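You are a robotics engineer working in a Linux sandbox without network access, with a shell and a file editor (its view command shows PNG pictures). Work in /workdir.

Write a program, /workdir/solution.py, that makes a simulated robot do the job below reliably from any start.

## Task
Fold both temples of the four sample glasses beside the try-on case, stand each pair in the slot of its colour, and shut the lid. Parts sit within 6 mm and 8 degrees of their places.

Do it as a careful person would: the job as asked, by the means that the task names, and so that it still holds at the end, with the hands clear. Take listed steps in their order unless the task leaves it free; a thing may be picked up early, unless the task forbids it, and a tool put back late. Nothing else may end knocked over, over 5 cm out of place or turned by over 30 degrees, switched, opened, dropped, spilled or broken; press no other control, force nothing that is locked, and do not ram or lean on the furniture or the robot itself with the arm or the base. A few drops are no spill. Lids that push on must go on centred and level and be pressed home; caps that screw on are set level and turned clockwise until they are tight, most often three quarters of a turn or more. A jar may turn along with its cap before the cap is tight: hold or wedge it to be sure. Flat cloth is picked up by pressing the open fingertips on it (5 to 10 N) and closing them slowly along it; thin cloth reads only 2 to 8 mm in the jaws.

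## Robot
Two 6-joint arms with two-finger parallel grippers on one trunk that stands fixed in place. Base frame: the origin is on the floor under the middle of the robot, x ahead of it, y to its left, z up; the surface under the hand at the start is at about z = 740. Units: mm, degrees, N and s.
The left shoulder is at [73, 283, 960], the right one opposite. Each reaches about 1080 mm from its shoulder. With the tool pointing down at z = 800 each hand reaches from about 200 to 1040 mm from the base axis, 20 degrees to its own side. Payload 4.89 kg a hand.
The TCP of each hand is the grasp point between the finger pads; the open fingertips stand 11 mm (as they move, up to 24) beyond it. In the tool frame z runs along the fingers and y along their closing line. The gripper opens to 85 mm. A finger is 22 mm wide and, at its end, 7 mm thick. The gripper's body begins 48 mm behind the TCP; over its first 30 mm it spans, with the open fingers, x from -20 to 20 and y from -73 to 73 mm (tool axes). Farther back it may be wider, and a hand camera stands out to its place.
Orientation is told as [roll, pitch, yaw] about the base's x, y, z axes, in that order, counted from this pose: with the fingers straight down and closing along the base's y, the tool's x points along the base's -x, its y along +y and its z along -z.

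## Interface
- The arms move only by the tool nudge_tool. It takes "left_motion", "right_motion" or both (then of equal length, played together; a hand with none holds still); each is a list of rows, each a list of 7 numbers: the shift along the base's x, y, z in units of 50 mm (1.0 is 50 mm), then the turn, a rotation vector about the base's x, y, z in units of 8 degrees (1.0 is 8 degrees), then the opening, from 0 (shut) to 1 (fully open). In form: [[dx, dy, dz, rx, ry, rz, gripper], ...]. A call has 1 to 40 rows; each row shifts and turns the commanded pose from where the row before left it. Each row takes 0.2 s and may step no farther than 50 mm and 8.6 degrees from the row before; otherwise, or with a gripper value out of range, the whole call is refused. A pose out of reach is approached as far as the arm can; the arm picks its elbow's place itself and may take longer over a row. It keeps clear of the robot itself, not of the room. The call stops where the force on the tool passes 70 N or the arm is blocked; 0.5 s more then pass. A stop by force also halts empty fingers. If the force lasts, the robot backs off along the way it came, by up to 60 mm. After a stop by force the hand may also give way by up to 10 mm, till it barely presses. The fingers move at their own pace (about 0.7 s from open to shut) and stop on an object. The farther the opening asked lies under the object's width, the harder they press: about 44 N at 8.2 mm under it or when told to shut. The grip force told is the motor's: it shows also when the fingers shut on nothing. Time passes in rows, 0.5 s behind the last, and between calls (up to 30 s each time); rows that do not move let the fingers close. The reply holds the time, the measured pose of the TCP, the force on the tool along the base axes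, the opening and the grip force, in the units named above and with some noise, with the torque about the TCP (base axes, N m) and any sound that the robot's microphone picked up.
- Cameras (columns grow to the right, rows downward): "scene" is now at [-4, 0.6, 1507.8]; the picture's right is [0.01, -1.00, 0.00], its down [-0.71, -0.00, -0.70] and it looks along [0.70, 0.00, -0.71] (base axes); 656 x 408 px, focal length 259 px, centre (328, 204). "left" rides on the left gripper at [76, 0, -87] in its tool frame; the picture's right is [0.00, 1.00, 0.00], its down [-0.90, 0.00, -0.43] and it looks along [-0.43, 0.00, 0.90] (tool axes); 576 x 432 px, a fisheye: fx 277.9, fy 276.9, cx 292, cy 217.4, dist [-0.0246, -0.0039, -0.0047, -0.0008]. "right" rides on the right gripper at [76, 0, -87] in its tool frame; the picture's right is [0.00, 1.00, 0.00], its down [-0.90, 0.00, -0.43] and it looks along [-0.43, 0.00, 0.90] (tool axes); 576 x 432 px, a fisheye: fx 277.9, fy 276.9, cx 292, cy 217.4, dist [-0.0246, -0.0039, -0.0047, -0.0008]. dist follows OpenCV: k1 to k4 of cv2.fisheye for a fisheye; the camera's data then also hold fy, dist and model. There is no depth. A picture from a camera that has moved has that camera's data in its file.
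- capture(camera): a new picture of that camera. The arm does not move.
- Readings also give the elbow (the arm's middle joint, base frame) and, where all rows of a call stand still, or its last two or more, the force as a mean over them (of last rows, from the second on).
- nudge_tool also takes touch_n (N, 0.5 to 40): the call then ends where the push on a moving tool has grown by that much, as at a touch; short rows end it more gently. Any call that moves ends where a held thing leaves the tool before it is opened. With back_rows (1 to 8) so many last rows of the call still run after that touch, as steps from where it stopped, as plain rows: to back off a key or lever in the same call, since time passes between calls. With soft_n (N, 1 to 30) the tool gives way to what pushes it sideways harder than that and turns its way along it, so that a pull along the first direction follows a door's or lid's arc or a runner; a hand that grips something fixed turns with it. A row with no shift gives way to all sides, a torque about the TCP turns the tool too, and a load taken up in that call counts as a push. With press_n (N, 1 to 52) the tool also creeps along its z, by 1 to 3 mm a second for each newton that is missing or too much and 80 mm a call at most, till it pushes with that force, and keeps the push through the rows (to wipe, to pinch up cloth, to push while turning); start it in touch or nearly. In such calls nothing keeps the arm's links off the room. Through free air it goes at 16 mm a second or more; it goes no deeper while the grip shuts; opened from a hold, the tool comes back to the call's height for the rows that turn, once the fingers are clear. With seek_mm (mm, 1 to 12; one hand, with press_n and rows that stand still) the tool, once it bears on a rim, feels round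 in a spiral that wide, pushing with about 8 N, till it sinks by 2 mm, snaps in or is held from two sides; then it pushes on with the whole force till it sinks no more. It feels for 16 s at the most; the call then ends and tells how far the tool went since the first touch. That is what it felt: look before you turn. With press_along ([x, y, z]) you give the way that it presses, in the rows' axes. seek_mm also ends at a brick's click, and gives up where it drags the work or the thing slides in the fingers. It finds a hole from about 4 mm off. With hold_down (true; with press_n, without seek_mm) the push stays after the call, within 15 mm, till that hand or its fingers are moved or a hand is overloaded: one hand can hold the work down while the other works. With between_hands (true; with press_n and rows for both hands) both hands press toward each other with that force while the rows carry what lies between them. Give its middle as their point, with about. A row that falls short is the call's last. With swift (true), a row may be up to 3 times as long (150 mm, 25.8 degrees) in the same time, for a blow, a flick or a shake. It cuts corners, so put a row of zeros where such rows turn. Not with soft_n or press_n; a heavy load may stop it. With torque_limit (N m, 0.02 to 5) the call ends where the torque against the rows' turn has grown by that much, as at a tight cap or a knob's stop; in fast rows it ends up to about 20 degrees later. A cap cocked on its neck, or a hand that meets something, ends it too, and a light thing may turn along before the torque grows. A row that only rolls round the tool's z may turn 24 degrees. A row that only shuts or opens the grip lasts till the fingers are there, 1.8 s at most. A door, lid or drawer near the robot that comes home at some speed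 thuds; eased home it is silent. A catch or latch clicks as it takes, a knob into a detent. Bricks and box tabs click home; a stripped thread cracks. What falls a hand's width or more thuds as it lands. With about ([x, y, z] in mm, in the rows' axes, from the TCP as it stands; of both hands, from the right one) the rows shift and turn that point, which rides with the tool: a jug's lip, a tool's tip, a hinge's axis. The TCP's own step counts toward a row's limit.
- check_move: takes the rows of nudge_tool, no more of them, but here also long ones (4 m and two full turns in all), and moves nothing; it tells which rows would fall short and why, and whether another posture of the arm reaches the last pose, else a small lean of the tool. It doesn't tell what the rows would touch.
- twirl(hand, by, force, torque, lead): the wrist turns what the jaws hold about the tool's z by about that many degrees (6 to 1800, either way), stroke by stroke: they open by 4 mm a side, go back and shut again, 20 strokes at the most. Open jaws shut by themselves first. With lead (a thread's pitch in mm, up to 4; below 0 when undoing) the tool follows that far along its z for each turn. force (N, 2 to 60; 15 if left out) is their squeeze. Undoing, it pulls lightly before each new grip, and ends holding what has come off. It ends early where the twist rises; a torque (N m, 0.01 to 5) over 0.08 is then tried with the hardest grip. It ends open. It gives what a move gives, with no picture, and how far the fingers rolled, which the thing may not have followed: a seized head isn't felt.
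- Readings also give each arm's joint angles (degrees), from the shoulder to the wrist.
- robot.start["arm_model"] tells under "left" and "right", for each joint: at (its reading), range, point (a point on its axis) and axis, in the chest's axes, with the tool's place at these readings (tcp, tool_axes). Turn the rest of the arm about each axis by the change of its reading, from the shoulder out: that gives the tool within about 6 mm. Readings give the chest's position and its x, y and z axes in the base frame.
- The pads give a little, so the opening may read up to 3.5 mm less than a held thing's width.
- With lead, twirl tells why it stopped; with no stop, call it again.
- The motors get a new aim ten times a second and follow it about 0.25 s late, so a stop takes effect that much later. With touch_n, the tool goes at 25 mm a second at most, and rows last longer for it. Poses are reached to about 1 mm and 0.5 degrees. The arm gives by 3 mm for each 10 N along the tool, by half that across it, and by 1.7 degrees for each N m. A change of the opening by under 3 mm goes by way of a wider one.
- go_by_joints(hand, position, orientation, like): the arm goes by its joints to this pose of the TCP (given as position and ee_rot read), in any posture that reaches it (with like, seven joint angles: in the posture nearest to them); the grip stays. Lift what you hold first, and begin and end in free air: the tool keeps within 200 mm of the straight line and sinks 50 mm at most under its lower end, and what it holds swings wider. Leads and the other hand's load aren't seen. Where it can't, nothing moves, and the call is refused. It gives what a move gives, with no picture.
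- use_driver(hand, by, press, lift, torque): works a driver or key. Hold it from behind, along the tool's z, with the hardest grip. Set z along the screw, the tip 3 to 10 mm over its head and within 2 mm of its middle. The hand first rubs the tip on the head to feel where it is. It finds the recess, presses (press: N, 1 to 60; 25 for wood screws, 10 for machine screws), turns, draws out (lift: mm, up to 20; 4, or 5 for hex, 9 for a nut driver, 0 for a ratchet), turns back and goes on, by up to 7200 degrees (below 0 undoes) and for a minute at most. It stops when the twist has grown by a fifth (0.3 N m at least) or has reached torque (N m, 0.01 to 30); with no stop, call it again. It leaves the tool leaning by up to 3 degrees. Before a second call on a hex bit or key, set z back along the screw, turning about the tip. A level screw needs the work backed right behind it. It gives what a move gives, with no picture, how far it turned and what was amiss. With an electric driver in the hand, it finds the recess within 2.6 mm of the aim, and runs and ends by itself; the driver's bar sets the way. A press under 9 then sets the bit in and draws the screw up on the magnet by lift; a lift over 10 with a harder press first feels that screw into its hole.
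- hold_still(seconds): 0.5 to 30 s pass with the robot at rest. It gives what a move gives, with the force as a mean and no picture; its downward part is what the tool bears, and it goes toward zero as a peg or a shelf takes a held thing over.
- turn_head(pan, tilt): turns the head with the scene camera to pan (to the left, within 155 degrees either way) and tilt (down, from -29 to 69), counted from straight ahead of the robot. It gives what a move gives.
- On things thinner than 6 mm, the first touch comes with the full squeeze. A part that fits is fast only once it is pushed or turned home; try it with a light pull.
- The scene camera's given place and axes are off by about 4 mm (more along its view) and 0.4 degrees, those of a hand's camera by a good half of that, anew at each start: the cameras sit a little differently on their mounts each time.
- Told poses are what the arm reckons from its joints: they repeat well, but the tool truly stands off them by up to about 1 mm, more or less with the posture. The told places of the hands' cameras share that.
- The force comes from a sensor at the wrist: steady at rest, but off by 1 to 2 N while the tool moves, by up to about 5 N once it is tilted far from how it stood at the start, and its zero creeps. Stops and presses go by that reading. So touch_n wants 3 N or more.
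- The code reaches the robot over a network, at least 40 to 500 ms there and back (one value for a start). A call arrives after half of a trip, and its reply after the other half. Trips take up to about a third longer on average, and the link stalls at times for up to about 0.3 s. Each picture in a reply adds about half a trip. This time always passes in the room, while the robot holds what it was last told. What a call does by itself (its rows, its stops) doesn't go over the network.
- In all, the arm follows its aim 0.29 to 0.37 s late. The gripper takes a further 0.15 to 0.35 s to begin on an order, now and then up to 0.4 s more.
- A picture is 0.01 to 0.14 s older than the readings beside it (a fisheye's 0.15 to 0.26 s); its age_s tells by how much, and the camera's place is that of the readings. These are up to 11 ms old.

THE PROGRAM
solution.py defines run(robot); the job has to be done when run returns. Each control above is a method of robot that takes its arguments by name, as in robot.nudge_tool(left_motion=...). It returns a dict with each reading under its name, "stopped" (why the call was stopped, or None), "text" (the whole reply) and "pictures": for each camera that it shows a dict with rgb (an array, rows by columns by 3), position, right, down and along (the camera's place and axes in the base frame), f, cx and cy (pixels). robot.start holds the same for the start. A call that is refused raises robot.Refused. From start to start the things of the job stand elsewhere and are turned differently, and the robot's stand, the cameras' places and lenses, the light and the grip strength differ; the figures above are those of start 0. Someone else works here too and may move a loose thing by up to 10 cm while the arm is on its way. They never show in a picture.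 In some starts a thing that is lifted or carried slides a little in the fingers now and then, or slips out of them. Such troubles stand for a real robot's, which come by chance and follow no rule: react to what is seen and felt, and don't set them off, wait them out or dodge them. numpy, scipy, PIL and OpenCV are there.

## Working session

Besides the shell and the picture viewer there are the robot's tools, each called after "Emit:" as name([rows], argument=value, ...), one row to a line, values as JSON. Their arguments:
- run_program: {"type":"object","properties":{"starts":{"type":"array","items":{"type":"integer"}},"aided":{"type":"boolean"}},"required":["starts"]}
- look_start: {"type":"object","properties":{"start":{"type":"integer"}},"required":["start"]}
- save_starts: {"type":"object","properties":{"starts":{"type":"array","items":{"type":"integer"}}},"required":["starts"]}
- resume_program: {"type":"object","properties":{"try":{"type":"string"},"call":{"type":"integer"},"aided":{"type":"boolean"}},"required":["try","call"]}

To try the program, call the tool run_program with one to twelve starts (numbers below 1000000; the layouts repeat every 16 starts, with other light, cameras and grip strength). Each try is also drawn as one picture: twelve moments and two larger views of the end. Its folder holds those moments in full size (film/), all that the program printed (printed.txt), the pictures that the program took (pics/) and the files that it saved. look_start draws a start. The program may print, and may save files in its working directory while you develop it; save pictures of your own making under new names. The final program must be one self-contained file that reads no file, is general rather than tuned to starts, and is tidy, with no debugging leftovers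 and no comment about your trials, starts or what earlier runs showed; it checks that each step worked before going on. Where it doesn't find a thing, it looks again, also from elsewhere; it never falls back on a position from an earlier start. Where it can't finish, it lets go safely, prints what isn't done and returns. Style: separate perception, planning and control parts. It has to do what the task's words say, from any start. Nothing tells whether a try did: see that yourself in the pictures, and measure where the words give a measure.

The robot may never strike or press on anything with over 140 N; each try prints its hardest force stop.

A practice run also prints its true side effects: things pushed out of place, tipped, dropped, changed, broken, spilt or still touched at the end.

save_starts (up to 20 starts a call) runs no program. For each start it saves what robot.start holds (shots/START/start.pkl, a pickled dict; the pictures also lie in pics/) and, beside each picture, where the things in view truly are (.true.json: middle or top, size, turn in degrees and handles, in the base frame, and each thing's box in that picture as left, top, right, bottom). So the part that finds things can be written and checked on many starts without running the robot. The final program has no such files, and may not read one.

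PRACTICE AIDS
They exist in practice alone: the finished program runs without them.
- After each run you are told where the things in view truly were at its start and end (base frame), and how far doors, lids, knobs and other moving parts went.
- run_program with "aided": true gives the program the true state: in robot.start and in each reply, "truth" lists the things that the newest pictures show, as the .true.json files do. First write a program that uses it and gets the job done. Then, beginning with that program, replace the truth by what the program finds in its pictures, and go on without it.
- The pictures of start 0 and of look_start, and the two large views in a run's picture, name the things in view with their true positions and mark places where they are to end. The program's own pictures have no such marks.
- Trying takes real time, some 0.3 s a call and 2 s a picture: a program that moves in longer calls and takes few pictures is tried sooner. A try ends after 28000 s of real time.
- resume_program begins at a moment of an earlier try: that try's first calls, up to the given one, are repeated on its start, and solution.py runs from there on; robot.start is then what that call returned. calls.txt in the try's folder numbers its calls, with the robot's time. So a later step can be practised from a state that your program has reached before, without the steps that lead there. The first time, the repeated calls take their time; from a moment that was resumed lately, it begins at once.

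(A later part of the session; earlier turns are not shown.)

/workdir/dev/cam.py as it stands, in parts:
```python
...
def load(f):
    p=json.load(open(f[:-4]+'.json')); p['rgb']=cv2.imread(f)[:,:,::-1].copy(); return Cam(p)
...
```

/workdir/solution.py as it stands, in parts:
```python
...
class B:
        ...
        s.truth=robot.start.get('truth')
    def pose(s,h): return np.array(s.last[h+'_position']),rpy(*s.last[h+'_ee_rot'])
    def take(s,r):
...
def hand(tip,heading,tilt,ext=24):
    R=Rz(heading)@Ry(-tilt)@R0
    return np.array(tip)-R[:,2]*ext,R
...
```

View /workdir/pics/a.png

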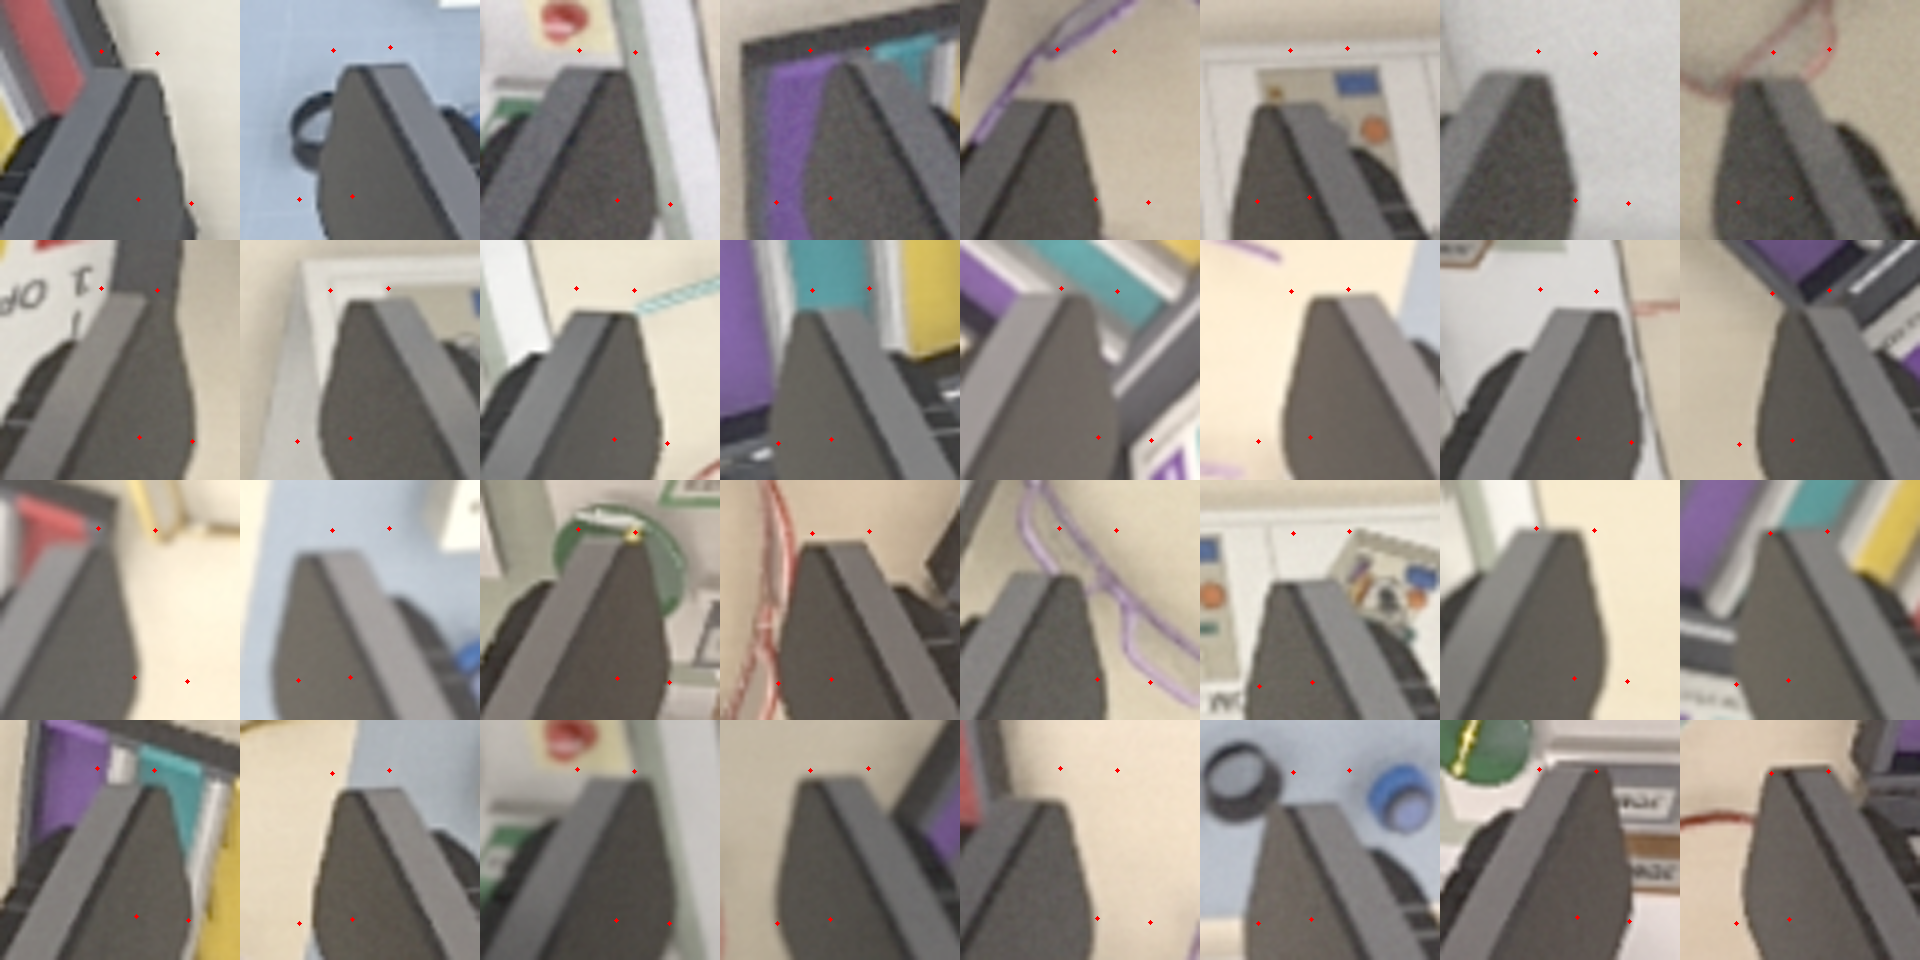

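```bash
cd /workdir; mkdir -p src
cat > src/00_head.py <<'E'
"""Fold four pairs of glasses, stand each in the slot of its colour and shut the case.

One hand takes a pair by a rim and holds it just over the table while the shut fingers of
the other hand push the temples in. The first hand then lowers the pair into its slot.

Parts: shapes, perception, planning, control and the job. Lengths are in mm, angles in
degrees, and a pose is a 4 x 4 matrix in the robot's base frame unless it is said otherwise.
"""
import heapq
import itertools
from dataclasses import dataclass, replace
from functools import cached_property

import cv2
import numpy as np
from scipy.spatial import cKDTree
from scipy.spatial.transform import Rotation

HANDS = ("left", "right")
OUTWARD = {"left": 1, "right": -1}
OTHER = {"left": "right", "right": "left"}
TABLE_Z = 740.0


# ======================================================================================
# Shapes
# ======================================================================================

def shift(x=0.0, y=0.0, z=0.0):
    pose = np.eye(4)
    pose[:3, 3] = x, y, z
    return pose


def turn(x=0.0, y=0.0, z=0.0):
    """The turn by a rotation vector."""
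    pose = np.eye(4)
    pose[:3, :3] = cv2.Rodrigues(np.radians([x, y, z]))[0]
    return pose


def apply(pose, points):
    return np.asarray(points, float) @ pose[:3, :3].T + pose[:3, 3]


def inverse(pose):
    return np.linalg.inv(pose)


def yaw_of(pose):
    return float(np.degrees(np.arctan2(pose[1, 0], pose[0, 0])))


def lean_of(pose):
    return float(np.degrees(np.arccos(np.clip(pose[2, 2], -1, 1))))


def wrap(angle):
    return (angle + 180.0) % 360.0 - 180.0


def on_table(x, y, yaw, height=0.0):
    return shift(x, y, TABLE_Z + height) @ turn(z=yaw)


def rotation_between(start, end):
    return Rotation.from_matrix(end[:3, :3] @ start[:3, :3].T).as_rotvec(degrees=True)


def gap_between(start, end):
    """How far apart two poses are: the distance and the angle."""
    return np.linalg.norm(end[:3, 3] - start[:3, 3]), np.linalg.norm(rotation_between(start, end))


def blend(start, end, shares):
    """Poses on the straight way between two poses."""
    shares = np.asarray(shares, float)[:, None]
    poses = np.tile(np.eye(4), (len(shares), 1, 1))
    turns = Rotation.from_rotvec(shares * rotation_between(start, end), degrees=True)
    poses[:, :3, :3] = turns.as_matrix() @ start[:3, :3]
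    poses[:, :3, 3] = start[:3, 3] + shares * (end[:3, 3] - start[:3, 3])
    return poses


def polyline(corners, step):
    """Evenly spaced points along a line through the corners."""
    corners = np.asarray(corners, float)
    way = np.r_[0, np.cumsum(np.linalg.norm(np.diff(corners, axis=0), axis=1))]
    at = np.linspace(0, way[-1], max(2, int(round(way[-1] / step)) + 1))
    return np.stack([np.interp(at, way, column) for column in corners.T], axis=1)


@dataclass(frozen=True)
class Box:
    pose: np.ndarray
    low: tuple
    high: tuple

    def corners(self):
        return apply(self.pose, list(itertools.product(*zip(self.low, self.high))))


# The hand. A tool that points straight down, with its camera toward the robot:
TOOL_DOWN = np.diag([-1.0, 1.0, -1.0, 1.0])
FULL_OPENING = 85.0
FINGERTIP = 24.0                        # beyond the TCP, with the fingers nearly shut
FINGER_HALF_WIDTH, FINGER_THICKNESS = 11.0, 7.5
CAMERA_IN_TOOL = (76.0, 0.0, -87.0)


def pointing(heading, tilt):
    """The tool with its camera behind it, tilted so that it points toward the heading."""
    return turn(z=heading) @ turn(y=-tilt) @ TOOL_DOWN


def fingertips_at(point, heading, tilt):
    return shift(*point) @ pointing(heading, tilt) @ shift(z=-FINGERTIP)


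# A pair of glasses stands on its brow. Its frame lies under the middle of the front, with
# x along the front, y toward the temples and z up. A side is the sign of x.
SIDES = (-1, 1)
HINGE = (67.0, 6.5)
RIM_OUTLINE = [(16, 2.2), (60, 2.2), (63.5, 7), (63, 24), (61, 30), (57, 33.3), (51, 34.5),
               (26, 34.5), (20, 33.3), (15.5, 29), (13.3, 22), (11.5, 10), (12.5, 5), (16, 2.2)]
TEMPLE_LINE = [(3.5, 0, 5), (5.5, 30, 4.6), (6.2, 60, 3.8), (5.4, 84, 3), (3, 104, 2.8),
               (0.5, 116, 6), (-4.5, 141, 18)]        # outward of, behind and over the hinge
LENS_SLOPE = 5.7
FOLDED = 89.0


def front_depth(x):
    """The y of the curved front at x."""
    return -6.0 + 0.125 * np.maximum(np.abs(x) - 8, 0)


def front_wires(step):
    outlines = [[(side * x, z) for x, z in outline] for side in SIDES
                for outline in (RIM_OUTLINE, [(0, 4.5), (11, 4.5)], [(63.5, 5), (70, 5)])]
    lines = [polyline(outline, step) for outline in outlines]
    return [np.c_[line[:, 0], front_depth(line[:, 0]), line[:, 1]] for line in lines]


def hinge_frame(side, fold):
    """A temple's frame within its pair: x outward, y along the temple."""
    return shift(side * HINGE[0], HINGE[1]) @ turn(z=side * fold) @ np.diag([side, 1.0, 1.0, 1.0])


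@dataclass(frozen=True)
class Pair:
    colour: str
    pose: np.ndarray
    folds: tuple = (0.0, 0.0)           # of the temples, in the order of SIDES

    def fold_of(self, side):
        return self.folds[SIDES.index(side)]

    def wires(self, step):
        """The middle lines of all its parts, within the pair."""
        temple = polyline(TEMPLE_LINE, step)
        return front_wires(step) + [apply(hinge_frame(side, fold), temple)
                                    for side, fold in zip(SIDES, self.folds)]

    def points(self, step):
        return apply(self.pose, np.vstack(self.wires(step)))

    def boxes(self):
        hinges = [self.pose @ hinge_frame(side, fold) for side, fold in zip(SIDES, self.folds)]
        return ([Box(self.pose, (-71, -8, 0), (71, 4, 37))]
                + [Box(hinge, (0, 0, 0), (8, 112, 9)) for hinge in hinges]
                + [Box(hinge, (-6, 112, 0), (3, 143, 21)) for hinge in hinges])


# The case's frame lies on the table under its middle, with x along the slots toward the hinge.
SLOT_Y = {"red": 72.0, "yellow": 24.0, "teal": -24.0, "purple": -72.0}
COLOURS = tuple(SLOT_Y)
SLOT_HALF = (80.0, 18.0)
SLOT_FLOOR = 4.5
CASE_HALF = (88.0, 98.0)
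CASE_HEIGHT = 26.0
LABEL_HALF_WIDTH = 15.5
LID_LENGTH, LID_THICKNESS, LID_OPEN = 177.0, 25.0, 112.0
FOLDED_MIDDLE = 6.0                     # the y of the middle of a folded pair


def lid_frame(case, angle):
    """At the hinge, with the lid along -x and its outside toward z."""
    return case @ shift(CASE_HALF[0] + 1, 0, CASE_HEIGHT) @ turn(y=angle)


def tray_box(case):
    return Box(case, (-CASE_HALF[0], -CASE_HALF[1], 0), (*CASE_HALF, CASE_HEIGHT))


def lid_box(case, angle=LID_OPEN):
    return Box(lid_frame(case, angle), (-LID_LENGTH - 6, -CASE_HALF[1], 0),
               (0, CASE_HALF[1], LID_THICKNESS))


def seat_in(case, colour, reverse):
    """Where a folded pair stands in its slot, facing one way or the other."""
    return (case @ shift(0, SLOT_Y[colour], SLOT_FLOOR) @ turn(z=180.0 * reverse)
            @ shift(y=-FOLDED_MIDDLE))

E
cat > src/10_perception.py <<'E'

# ======================================================================================
# Perception
# ======================================================================================

TABLE_COLOUR = np.array([1.11, 1.0, 0.835])     # red, green and blue in neutral light


@dataclass(frozen=True)
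class Calibration:
    offset: tuple = (0.0, 0.0, 0.0)     # of the camera from its told place, in its own axes
    gains: tuple = (1.0, 1.0, 1.0)      # that undo its colour cast


class View:
    """A picture with the model of its camera."""

    def __init__(self, picture, calibration=Calibration()):
        self.picture = picture
        self.axes = np.array([picture[axis] for axis in ("right", "down", "along")], float)
        self.position = np.array(picture["position"], float) + calibration.offset @ self.axes
        self.focal = np.array([picture["f"], picture.get("fy", picture["f"])])
        self.centre = np.array([picture["cx"], picture["cy"]])
        self.rgb = picture["rgb"].astype(np.float32) * np.float32(calibration.gains)

    def project(self, points):
        local = (np.asarray(points, float) - self.position) @ self.axes.T
        across = np.linalg.norm(local[..., :2], axis=-1) + 1e-9
        angle = np.minimum(np.arctan2(across, local[..., 2]), 1.35)
        if self.picture.get("model") == "fisheye":
            radius = angle * np.polyval([*self.picture["dist"][::-1], 1.0], angle ** 2)
        else:
            radius = np.tan(angle)
        return local[..., :2] * (radius / across)[..., None] * self.focal + self.centre

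    def sees(self, points):
        pixels = self.project(points)
        inside = (pixels > 2).all(-1) & (pixels < np.array(self.rgb.shape[1::-1]) - 3).all(-1)
        if self.picture.get("model") == "fisheye":
            inside &= np.linalg.norm(pixels - self.centre, axis=-1) < 1.02 * self.focal[0]
        return inside

    def sample(self, image, points):
        return sample(image, self.project(points))

    def outline(self, box):
        """The pixels that a box covers."""
        corners = box.corners()
        edges = [polyline(corners[[i, i | bit]], 15) for i in range(8) for bit in (1, 2, 4)
                 if not i & bit]
        mask = np.zeros(self.rgb.shape[:2], np.uint8)
        hull = cv2.convexHull(self.project(np.vstack(edges)).round().astype(np.int32))
        return cv2.fillConvexPoly(mask, hull, 1).astype(bool)

    @cached_property
    def smooth(self):
        return cv2.GaussianBlur(self.rgb, (0, 0), 0.7)

    @cached_property
    def brightness(self):
        return self.smooth.max(axis=2)

    @cached_property
    def hues(self):
        """Red against green and green against blue."""
        red, green, blue = cv2.split(self.smooth)
        level = (red + green + blue) / 3 + 20
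        return (red - green) / level, (green - blue) / level

    @cached_property
    def colours(self):
        """For each colour, from 0 to 1, how plainly each pixel shows it."""
        a, b = self.hues
        strength = {"red": np.minimum(a - 0.7 * b - 0.06, 0.6 * a + 2.0 * b),
                    "yellow": np.minimum.reduce([0.7 * b - 0.13, b - 1.1 * a, 2 * a + 0.1]),
                    "teal": np.minimum(-a + 0.35 * b - 0.05, -1.3 * a - 0.9 * np.abs(b - 0.03) + 0.05),
                    "purple": np.minimum(-b + 0.3 * a - 0.02, 2 * a + 0.02)}
        return {colour: np.clip((value - 0.03) / 0.12, 0, 1) for colour, value in strength.items()}

    @cached_property
    def bare_table(self):
        a, b = self.hues
        return ((np.abs(a - 0.095) < 0.05) & (np.abs(b - 0.15) < 0.06)
                & (self.brightness > 50)).astype(np.float32)


def sample(image, pixels):
    grid = pixels.reshape(-1, pixels.shape[-2], 2).astype(np.float32)
    values = cv2.remap(image, grid[..., 0], grid[..., 1], cv2.INTER_LINEAR)
    return values.reshape(pixels.shape[:-1] + image.shape[2:])


def robust_step(errors, values, spread, scale, weights=1.0):
    """One Gauss-Newton step on errors(values); the values are held to 0 by their spread."""
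    now = errors(values)
    jacobian = np.stack([(errors(values + 0.05 * unit) - now) / 0.05 for unit in np.eye(len(values))], 1)
    weights = weights / (1 + (now / scale) ** 2) ** 2
    prior = 1 / np.asarray(spread, float) ** 2
    normal = jacobian.T @ (jacobian * weights[:, None]) + np.diag(prior)
    return values - np.linalg.solve(normal, jacobian.T @ (weights * now) + prior * values)


def edge_samples(edges, step):
    """Points on edges (start, end, a direction to the bright side), each with two neighbours."""
    rows = []
    for start, end, bright in edges:
        points = polyline([start, end], step)
        along = (points[-1] - points[0]) / np.linalg.norm(points[-1] - points[0])
        rows.append(np.stack([points, points + along, points + bright], axis=1))
    return np.vstack(rows)


def fit_edges(brightness, project, spread, reaches):
    """Fit the values with which project(values) puts edge samples on dark-to-bright edges.

    Returns them and, for each sample, whether it lies on an edge.
    """
    image = np.log(brightness + 15)
    values = np.zeros(len(spread))
    for reach in reaches:
        at, along, bright = np.moveaxis(project(values), 1, 0)
        normal = (along - at)[:, ::-1] * [1, -1]
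        normal *= (np.sign(((bright - at) * normal).sum(1)) / np.linalg.norm(normal, axis=1))[:, None]
        offsets = np.arange(-reach - 1, reach + 1.01, 0.25)
        profiles = sample(brightness, at[:, None] + offsets[:, None] * normal[:, None])
        rise = profiles[:, 8:] - profiles[:, :-8]
        best = rise.argmax(1)
        found = at + offsets[4:-4][best, None] * normal
        clear = sample(image, found + 2 * normal) - sample(image, found - 2 * normal) > 0.15

        def errors(trial):
            return ((project(trial)[:, 0] - found) * normal).sum(1)

        for _ in range(4):
            values = robust_step(errors, values, spread, max(1.0, reach / 3), clear)
    return values, clear & (np.abs(errors(values)) < 1.5)


def camera_offset(pictures, tool, opening):
    """Find where a hand's camera sits from the outlines of its own open fingers.

    The pictures have different backgrounds; the last one was taken with the tool at `tool`.
    """
    view = View(pictures[-1])
    brightness = np.max([View(picture).brightness for picture in pictures], axis=0)
    near, tip, edges = FINGER_HALF_WIDTH, 10.0, []
    for side in SIDES:
        inner, outer = side * opening / 2, side * (opening / 2 + FINGER_THICKNESS)
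        edges += [((near, inner + side * 1.5, tip), (near, outer - side * 1.5, tip), (0, 0, 1)),
                  ((near, outer, tip - 2), (near, outer, tip - 9), (0, side, 0)),
                  ((near - 3, inner, tip), (4 - near, inner, tip), (0, -side, 0)),
                  ((-near, inner, tip - 5), (-near, inner, tip - 25), (0, -side, 0))]
    samples = apply(tool, edge_samples(edges, 0.7))
    offset, on_edge = fit_edges(brightness, lambda values: view.project(samples - values @ view.axes),
                                (3, 3, 3), (20, 10, 5, 3, 2))
    return tuple(offset) if on_edge.mean() > 0.6 else None


def colour_gains(views, case):
    """The gains that give the table beside the case its own colour."""
    ring = apply(case, [(x, side * y, 0) for x in range(-80, 81, 10) for y in range(130, 230, 10)
                        for side in SIDES])
    pixels = np.vstack([view.sample(view.smooth, ring)[view.sees(ring)] for view in views])
    pixels = pixels[(pixels.max(1) >= 0.6 * np.percentile(pixels.max(1), 80)) & (pixels.min(1) > 1)]
    return tuple(TABLE_COLOUR / np.median(pixels / pixels[:, 1:2], axis=0))


class Map:
    """A grid of cells over the table in front of the robot."""

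    def __init__(self, cell):
        self.cell = cell
        self.xs, self.ys = np.arange(350, 1250, cell), np.arange(-650, 650, cell)

    def points(self, height):
        x, y = np.meshgrid(self.xs, self.ys, indexing="ij")
        return np.stack([x, y, np.full(x.shape, TABLE_Z + height)], axis=-1)

    def sum_at(self, layer, offsets):
        """For each cell, the mean of the layer at these offsets from it."""
        steps = np.round(np.asarray(offsets)[:, :2] / self.cell).astype(int)
        reach = np.abs(steps).max()
        kernel = np.zeros((2 * reach + 1,) * 2, np.float32)
        np.add.at(kernel, tuple((steps + reach).T), 1 / len(steps))
        return cv2.filter2D(layer, -1, kernel, borderType=cv2.BORDER_CONSTANT)

    def peak(self, scores):
        i, j = np.unravel_index(scores.argmax(), scores.shape)
        return float(scores[i, j]), self.xs[i], self.ys[j]


def search_case(view):
    """Look all over the table for the four coloured slots; gives a rough pose or None."""
    grid = Map(4.0)
    points = grid.points(SLOT_FLOOR + 6)
    layers = {colour: view.sample(view.colours[colour], points) for colour in COLOURS}
    best = (0.0,)
    for yaw in range(-90, 91, 4):
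        shares = []
        for colour, middle in SLOT_Y.items():
            floor = [(x, middle + y, 0) for x in range(-84, 85, 4) for y in (-10, -5, 0, 5, 10)]
            shares.append(grid.sum_at(layers[colour], apply(turn(z=yaw), floor)))
        best = max(best, (*grid.peak(np.sqrt(np.abs(shares)).mean(0) ** 2), yaw))
    return on_table(*best[1:]) if best[0] > 0.4 else None


def fit_case(view, guess):
    """Fit the outline of the tray and its coloured labels; gives the pose or None."""
    (front, half), top = CASE_HALF, CASE_HEIGHT
    eye = apply(inverse(guess), view.position)
    height = 1.0 if eye[0] < -front else top
    edges = [((-front, 6 - half, height), (-front, half - 6, height), (-1, 0, 0))]
    for side in SIDES:
        height = 1.0 if side * eye[1] > half else top
        edges.append(((6 - front, side * half, height), (front - 20, side * half, height), (0, side, 0)))
    for middle in SLOT_Y.values():
        edges.append(((7 - front, middle - 12, top), (7 - front, middle + 12, top), (-1, 0, 0)))
        for side in SIDES:
            end = middle + side * LABEL_HALF_WIDTH
            edges.append(((2 - front, end, top), (6 - front, end, top), (0, -side, 0)))
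    samples = edge_samples(edges, 2.5)
    samples = samples[view.sees(apply(guess, samples[:, 0]))]
    if len(samples) < 120:
        return None

    def pose(values):
        return guess @ shift(*values[:2]) @ turn(z=values[2])

    values, on_edge = fit_edges(view.brightness, lambda trial: view.project(apply(pose(trial), samples)),
                                (20, 20, 10), (18, 12, 7, 4, 3, 2))
    lengthwise = np.abs(samples[:, 1, 0] - samples[:, 0, 0]) > 0.5
    good = min(on_edge[lengthwise].sum(), on_edge[~lengthwise].sum()) > 35
    return pose(values) if good and slots_seen(view, pose(values)) >= 3 else None


def slots_seen(view, case):
    """How many of the labels show their colour where the case's pose says."""
    labels = {colour: apply(case, [(4 - CASE_HALF[0], middle + y, CASE_HEIGHT) for y in range(-12, 13, 3)])
              for colour, middle in SLOT_Y.items()}
    return sum(view.sample(view.colours[colour], points).mean() > 0.5 for colour, points in labels.items())


class Sighting:
    """The pixels of a view that can belong to the pair of one colour."""

    def __init__(self, view, colour, case):
        self.view = view
        middle = SLOT_Y[colour]
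        painted = [Box(case, (-SLOT_HALF[0] - 2, middle - SLOT_HALF[1] - 2, SLOT_FLOOR),
                       (SLOT_HALF[0] + 2, middle + SLOT_HALF[1] + 2, SLOT_FLOOR + 2)),
                   Box(case, (-CASE_HALF[0] - 3, middle - 19, CASE_HEIGHT - 1),
                       (11 - CASE_HALF[0], middle + 19, CASE_HEIGHT + 1)),
                   Box(lid_frame(case, LID_OPEN), (-85, 0.85 * middle - 25, 16), (-20, 0.85 * middle + 25, 23))]
        alike = np.any([view.outline(box) for box in painted], axis=0)
        self.colour = view.colours[colour] * ~alike
        dark = view.brightness < 0.42 * np.percentile(view.brightness, 85)
        self.hidden = (alike | (dark & (self.colour < 0.3))).astype(np.float32)
        rows, columns = np.nonzero(self.colour > 0.1)
        self.pixels = np.c_[columns, rows].astype(float)
        self.weights = self.colour[rows, columns]

    @cached_property
    def nearby_colour(self):
        return cv2.dilate(self.colour, np.ones((3, 3), np.uint8))

    def shown(self, points):
        """For each point: whether it is in plain view, and how well its colour shows."""
        colour = self.view.sample(self.nearby_colour, points)
        plain = self.view.sees(points) & ((self.view.sample(self.hidden, points) < 0.5) | (colour > 0.5))
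        return plain, np.minimum(1.5 * colour, 1) * plain


def match_of(pair, sightings):
    """The share of the pair in plain view that shows its colour, and the share in plain view."""
    points = pair.points(3.0)
    plain, colour = np.array([sighting.shown(points) for sighting in sightings], float).sum((0, 2))
    return colour / (plain + 10), plain / len(points)


# How far a fit may take a pair from its guess: shifts, turns and the folds of the temples.
STANDING = (30, 30, 0.02, 0.02, 0.02, 20, 2, 2)
ANYHOW = (20, 20, 20, 15, 15, 15, 10, 10)


def fit_pair(guess, sightings, spread, reaches=(12, 8, 6, 4, 4, 3, 3)):
    """Fit the wire model of a pair to the pixels of its colour, which lie within reach of it."""
    def model(values):
        return replace(guess, pose=guess.pose @ shift(*values[:3]) @ turn(*values[3:6]),
                       folds=tuple(guess.folds + values[6:]))

    ends = np.cumsum([len(wire) for wire in guess.wires(1.5)]) - 1
    neighbour = np.arange(ends[-1] + 1) + 1
    neighbour[ends] = ends - 1
    values = np.zeros(8)
    for reach in reaches:
        points, links, weights = model(values).points(1.5), [], []
        for sighting in sightings:
            view = sighting.view
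            at = view.project(points)
            size = np.linalg.norm(points - view.position, axis=1) / view.focal[0]
            distance, index = cKDTree(at).query(sighting.pixels, distance_upper_bound=2 * reach / size.min())
            near = np.isfinite(distance)
            index, pixels = index[near], sighting.pixels[near]
            along = at[neighbour[index]] - at[index]
            along /= np.linalg.norm(along, axis=1, keepdims=True) + 1e-9
            away = pixels - at[index]
            beyond = np.abs((away * along).sum(1)) * size[index] > 1.5
            normal = np.where(beyond[:, None], away / (distance[near, None] + 1e-9), along[:, ::-1] * [1, -1])
            links.append((view, index, pixels, normal * size[index, None]))
            weights.append(sighting.weights[near] * np.minimum(size[index], 0.7) ** 2 / 8)

        def errors(trial):
            moved = model(trial).points(1.5)
            return np.concatenate([((view.project(moved)[index] - pixels) * normal).sum(1)
                                   for view, index, pixels, normal in links])

        for _ in range(2):
            values = robust_step(errors, values, spread, 1.5 * reach, np.concatenate(weights))
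    return model(values)


def search_pair(colour, sightings):
    """Look all over the table for an open pair; gives it or None."""
    grid = Map(3.0)
    wire = np.vstack(Pair(colour, np.eye(4)).wires(3.0))
    levels = {4.0: wire[wire[:, 2] < 10], 33.0: wire[wire[:, 2] > 28]}
    guesses = []
    for sighting in sightings:
        ridges = cv2.GaussianBlur(sighting.colour, (0, 0), 1.5) - cv2.GaussianBlur(sighting.colour, (0, 0), 8)
        layers = {height: sighting.view.sample(ridges, grid.points(height)) for height in levels}
        peaks = [(*grid.peak(sum(len(part) * grid.sum_at(layers[height], apply(turn(z=yaw), part))
                                 for height, part in levels.items())), yaw) for yaw in range(0, 360, 5)]
        guesses += [Pair(colour, on_table(*peak[1:])) for peak in sorted(peaks)[-2:]]
    fits = [fit_pair(guess, sightings, STANDING) for guess in guesses]
    return max(fits, key=lambda pair: np.prod(match_of(pair, sightings)))

E
cat > ptest.py <<'E'
import sys,glob,pickle,time
src=''.join(open(f).read() for f in sorted(glob.glob('src/[01]*.py')))
exec(compile(src,'src','exec'))
def tool_of(r,h): return shift(*r[h+'_position'])@turn(z=r[h+'_ee_rot'][2])@turn(y=r[h+'_ee_rot'][1])@turn(x=r[h+'_ee_rot'][0])@TOOL_DOWN
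def save(f,im): cv2.imwrite(f,np.ascontiguousarray(np.clip(im,0,255).astype(np.uint8)[:,:,::-1]))
def rel(a,b): d=inverse(a)@b; return np.r_[d[:3,3],yaw_of(d)].round(1)
if __name__=='__main__':
  ims=[]
  for s in (0,2,3,4,5,6,7,8):
    R=[pickle.load(open(f,'rb')) for f in sorted(glob.glob(f'runs/007_start{s}/cap*.pkl'))]
    T=R[0]['truth']; c=[t for t in T if t['name']=='try-on case'][0]; true=on_table(*c['centre'][:2],c['yaw']+90)
    t0=time.time(); case=search_case(View(R[0]['pictures']['scene'])); print(s,'scene',rel(true,case),round(time.time()-t0,1))
    for h,k in(('left',1),('right',5)):
        P=[R[i]['pictures'][h] for i in range(k,k+4)]
        off=camera_offset([P[0],P[1],R[0]['pictures'][h]],tool_of(R[0],h),R[0][h+'_opening'])
        g=colour_gains([View(p) for p in P[:2]],case)
        cal=Calibration(off or (0,0,0),g); V=[View(p,cal) for p in P]
        fits=[fit_case(v,case) for v in (V[0],V[3])]
        print('  ',h,np.round(off,1) if off else None,np.round(g,2),[None if f is None else rel(true,f).tolist() for f in fits])
        for col in (('yellow','purple') if h=='left' else ('teal','red')):
            t0=time.time(); S=[Sighting(v,col,true) for v in V[:2]]; p=search_pair(col,S)
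            gl=min([t for t in T if 'glasses' in t['name']],key=lambda t:np.linalg.norm(np.array(t['centre'])-p.pose[:3,3])); gt=on_table(*gl['centre'][:2],gl['yaw'])
            out=f"      {col} {rel(gt,p.pose)} {np.round(p.folds,1)} {np.round(match_of(p,S),2)} {time.time()-t0:.1f}s"
            if col in('yellow','teal'):
                S=[Sighting(V[2],col,true)]; p=fit_pair(p,S,STANDING); out+=f" close {rel(gt,p.pose)} {np.round(p.folds,1)} {np.round(match_of(p,S),2)}"
                im=np.dstack([S[0].colour*255,S[0].hidden*60,S[0].colour*0+V[2].brightness*.5])
                for u in V[2].project(p.points(4)).round().astype(int): cv2.circle(im,tuple(u),0,(0,255,0))
                ims.append(im[40:340,100:576])
            print(out)
  save('pics/a.png',np.vstack([np.hstack(ims[i:i+4]) for i in range(0,16,4)]))
E
python3 ptest.py
```

```text
0 scene [ 3.3  1.4  0.  -1. ] 1.3
   left [-0.7  0.9  1.3] [1.08 1.   0.92] [[-0.5, -1.3, 0.0, -0.4], [-0.1, -0.8, 0.0, -0.5]]
      yellow [-1.  -2.   0.   0.4] [ 0.4 -0.3] [0.97 1.78] 3.4s close [ 0.5 -1.1  0.  -0.4] [-0.4 -0.4] [0.9 1. ]
      purple [-1.  -2.1 -0.  -0.4] [ 0.5 -0.3] [0.97 2.  ] 3.7s
   right [-0.6  0.7  3.5] [1.01 1.   0.93] [[-0.2, -1.7, 0.0, -0.4], [0.3, -1.0, 0.0, -0.5]]
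      teal [-0.6  1.8  0.  -0.6] [-0.5 -0.3] [0.92 1.56] 3.5s close [ 0.5  0.6  0.  -0.1] [-1.6  0. ] [0.93 0.99]
      red [-0.9  0.5  0.  -0.1] [-1.3  0.4] [0.98 2.  ] 3.4s
2 scene [-1.3  0.6  0.   1. ] 1.4
   left [4.8 0.7 1. ] [1.01 1.   1.  ] [[-0.6, -1.6, 0.0, 0.0], [0.3, -3.3, 0.0, -0.3]]
      yellow [-1.1 -1.   0.  -0.3] [-0.1  0.2] [0.82 1.75] 3.3s close [ 0.3 -1.4 -0.  -0.5] [-0.  -0.4] [0.87 1.  ]
      purple [-0.8 -0.9 -0.  -0.8] [0.4 0.2] [0.94 2.  ] 3.2s
   right [ 0.1  0.8 -3.7] [0.95 1.   1.06] [[-0.6, -1.1, 0.0, -0.2], [-0.4, -1.5, 0.0, 0.1]]
      teal [ 1.2 -0.3  0.  -0.3] [-0.2  0. ] [0.9  1.64] 3.2s close [-0.4  0.  -0.   0.4] [-0.9 -0. ] [0.91 1.  ]
      red [1.7 0.1 0.  0.4] [-0.3 -0.1] [0.98 2.  ] 3.2s
3 scene [9.  7.5 0.  2. ] 1.3
   left [-1.   0.5 -1.5] [0.99 1.   1.03] [[-0.8, -0.2, 0.0, -0.1], [-0.0, -0.4, 0.0, -0.3]]
      yellow [-1.1 -0.3  0.  -0.3] [-0.  -0.2] [0.97 1.83] 3.1s close [ 0.5 -0.7  0.  -1.2] [-0.6 -0.6] [0.91 1.  ]
      purple [-1.3 -1.1 -0.  -0.3] [ 0.4 -0.3] [0.98 2.  ] 3.3s
   right [-0.4  1.  -5.1] [1.   1.   1.01] [[0.7, 0.6, 0.0, 0.1], [0.6, 0.7, 0.0, 0.2]]
      teal [0.  0.2 0.  0.5] [-0.5  0.2] [0.84 1.81] 3.1s close [ 0.8 -0.7 -0.   1. ] [-0.9 -0. ] [0.93 0.98]
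      red [-0.5 -0.2  0.   0. ] [-0.9  0.5] [0.97 2.  ] 2.9s
4 scene [7.2 5.8 0.  0. ] 1.3
   left [ 4.7 -3.1  1.5] [1.   1.   0.98] [[0.0, -0.4, 0.0, -0.5], [1.1, -1.0, 0.0, -0.6]]
      yellow [-0.4 -1.5  0.  -0.1] [ 0.2 -0.3] [0.95 1.22] 3.4s close [ 1.8 -1.   0.  -0.4] [-0.  -1.6] [0.92 1.  ]
      purple [ 0.5 -0.8 -0.   0.3] [ 0.5 -0.4] [0.91 1.83] 3.1s
   right [ 4.9 -0.9  1.4] [1.01 1.   0.99] [[0.2, 0.4, 0.0, -1.0], [-0.4, 1.7, 0.0, -0.8]]
      teal [ 1.2  0.  -0.  -0.1] [-0.2  0.1] [0.8  1.29] 3.4s close [ 0.3  0.  -0.   0.2] [-1. -0.] [0.92 1.  ]
      red [-1.6 -0.3 -0.  -0.3] [-0.2  0.3] [0.94 1.66] 3.1s
5 scene [-0.2 -7.1  0.  -1. ] 1.5
   left [0.6 3.2 7.1] [1.09 1.   0.99] [[0.4, -1.8, 0.0, -0.3], [1.0, 0.8, 0.0, -0.3]]
      yellow [ 1.9 -2.8 -0.  -0.1] [-0.4  0.2] [0.74 1.  ] 3.0s close [ 2.6 -1.9  0.  -1.2] [-1.2 -0.3] [0.68 0.97]
      purple [ 1.5 -2.7  0.  -0.5] [0.2 0. ] [0.97 2.  ] 3.2s
   right [-1.9  0.3 -2.2] [1.01 1.   1.  ] [[0.3, -0.1, 0.0, -0.3], [1.8, 0.6, 0.0, -0.2]]
      teal [ 1.1 -0.7  0.  -0.1] [-0.7  0.1] [0.9  1.12] 3.1s close [-0.9 -1.  -0.   0.2] [-1. -0.] [0.93 1.  ]
      red [-0.3 -1.2  0.   0.1] [-0.4  0.2] [0.97 1.96] 3.0s
6 scene [ 8.3  3.6  0.  -1. ] 1.3
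   left [ 3.5 -2.   2.8] [1.02 1.   1.02] [[-0.8, -1.8, 0.0, 0.0], [0.1, -1.8, 0.0, -0.1]]
      yellow [-0.2 -2.  -0.   0.9] [ 0.8 -1.1] [0.92 1.57] 3.3s close [ 1.2 -1.1 -0.  -0.4] [ 0.1 -1. ] [0.92 1.  ]
      purple [-0.8 -0.8 -0.   0. ] [ 0.6 -0.6] [0.95 2.  ] 3.7s
   right [1.3 2.9 0.2] [1.   1.   1.04] [[0.2, -0.6, 0.0, 0.2], [0.1, 2.0, 0.0, 0.4]]
      teal [-1.1  0.4  0.  -0.6] [-1.3  1.3] [0.85 1.46] 3.4s close [-0.4  0.3 -0.   1.1] [-0.6  0.3] [0.91 0.99]
      red [-0.6 -0.6  0.   0.2] [-0.7  0.7] [0.97 2.  ] 3.3s
7 scene [7.8 4.4 0.  1. ] 1.3
   left [4.4 0.1 4.8] [0.98 1.   1.  ] [[1.2, -1.4, 0.0, -0.2], [1.0, -1.5, 0.0, -0.2]]
      yellow [ 1.5 -2.   0.  -1. ] [-0.6  0.4] [0.95 1.59] 3.0s close [ 2.4 -1.4  0.  -0.8] [-0.5 -1.9] [0.91 0.99]
      purple [ 3.3 -3.3  0.  -0.8] [-0.  -0.4] [0.97 2.  ] 3.5s
   right [-0.6  2.5 -3.1] [0.95 1.   1.01] [[-0.2, -0.6, 0.0, 0.0], [0.6, -0.4, 0.0, 0.1]]
      teal [-0.1  0.3  0.   0.3] [-0.4 -0.2] [0.82 1.81] 3.5s close [-2.3 -1.4  0.   0.7] [-1.4 -0.2] [0.92 1.  ]
      red [-1.4 -2.   0.   0.4] [-1.1  0.6] [0.95 1.68] 3.7s
8 scene [-4.5  0.   0.  -1. ] 1.5
   left [ 1.   1.  -0.3] [1.02 1.   0.98] [[0.9, -2.0, 0.0, 0.1], [1.4, -0.8, 0.0, 0.0]]
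      yellow [ 0.2 -2.4 -0.  -0.1] [-0.7 -0.1] [0.94 1.  ] 3.7s close [ 2.8 -1.4  0.  -0.7] [-0.7 -0.9] [0.87 0.98]
      purple [-0.4 -2.4  0.  -0.3] [ 0.8 -0. ] [0.97 1.85] 3.7s
   right [-1.5 -1.5  6.4] [1.02 1.   0.98] [[-0.3, -0.0, 0.0, 0.1], [0.9, -0.4, 0.0, 0.1]]
      teal [-0.9  0.6  0.  -0.2] [-0.2  0.3] [0.9  1.66] 3.6s close [-1.6 -0.1 -0.   0. ] [-1.2  0.1] [0.94 0.98]
      red [-0.7 -0.8  0.   0.1] [-0.8  0.7] [0.95 2.  ] 3.6s
```

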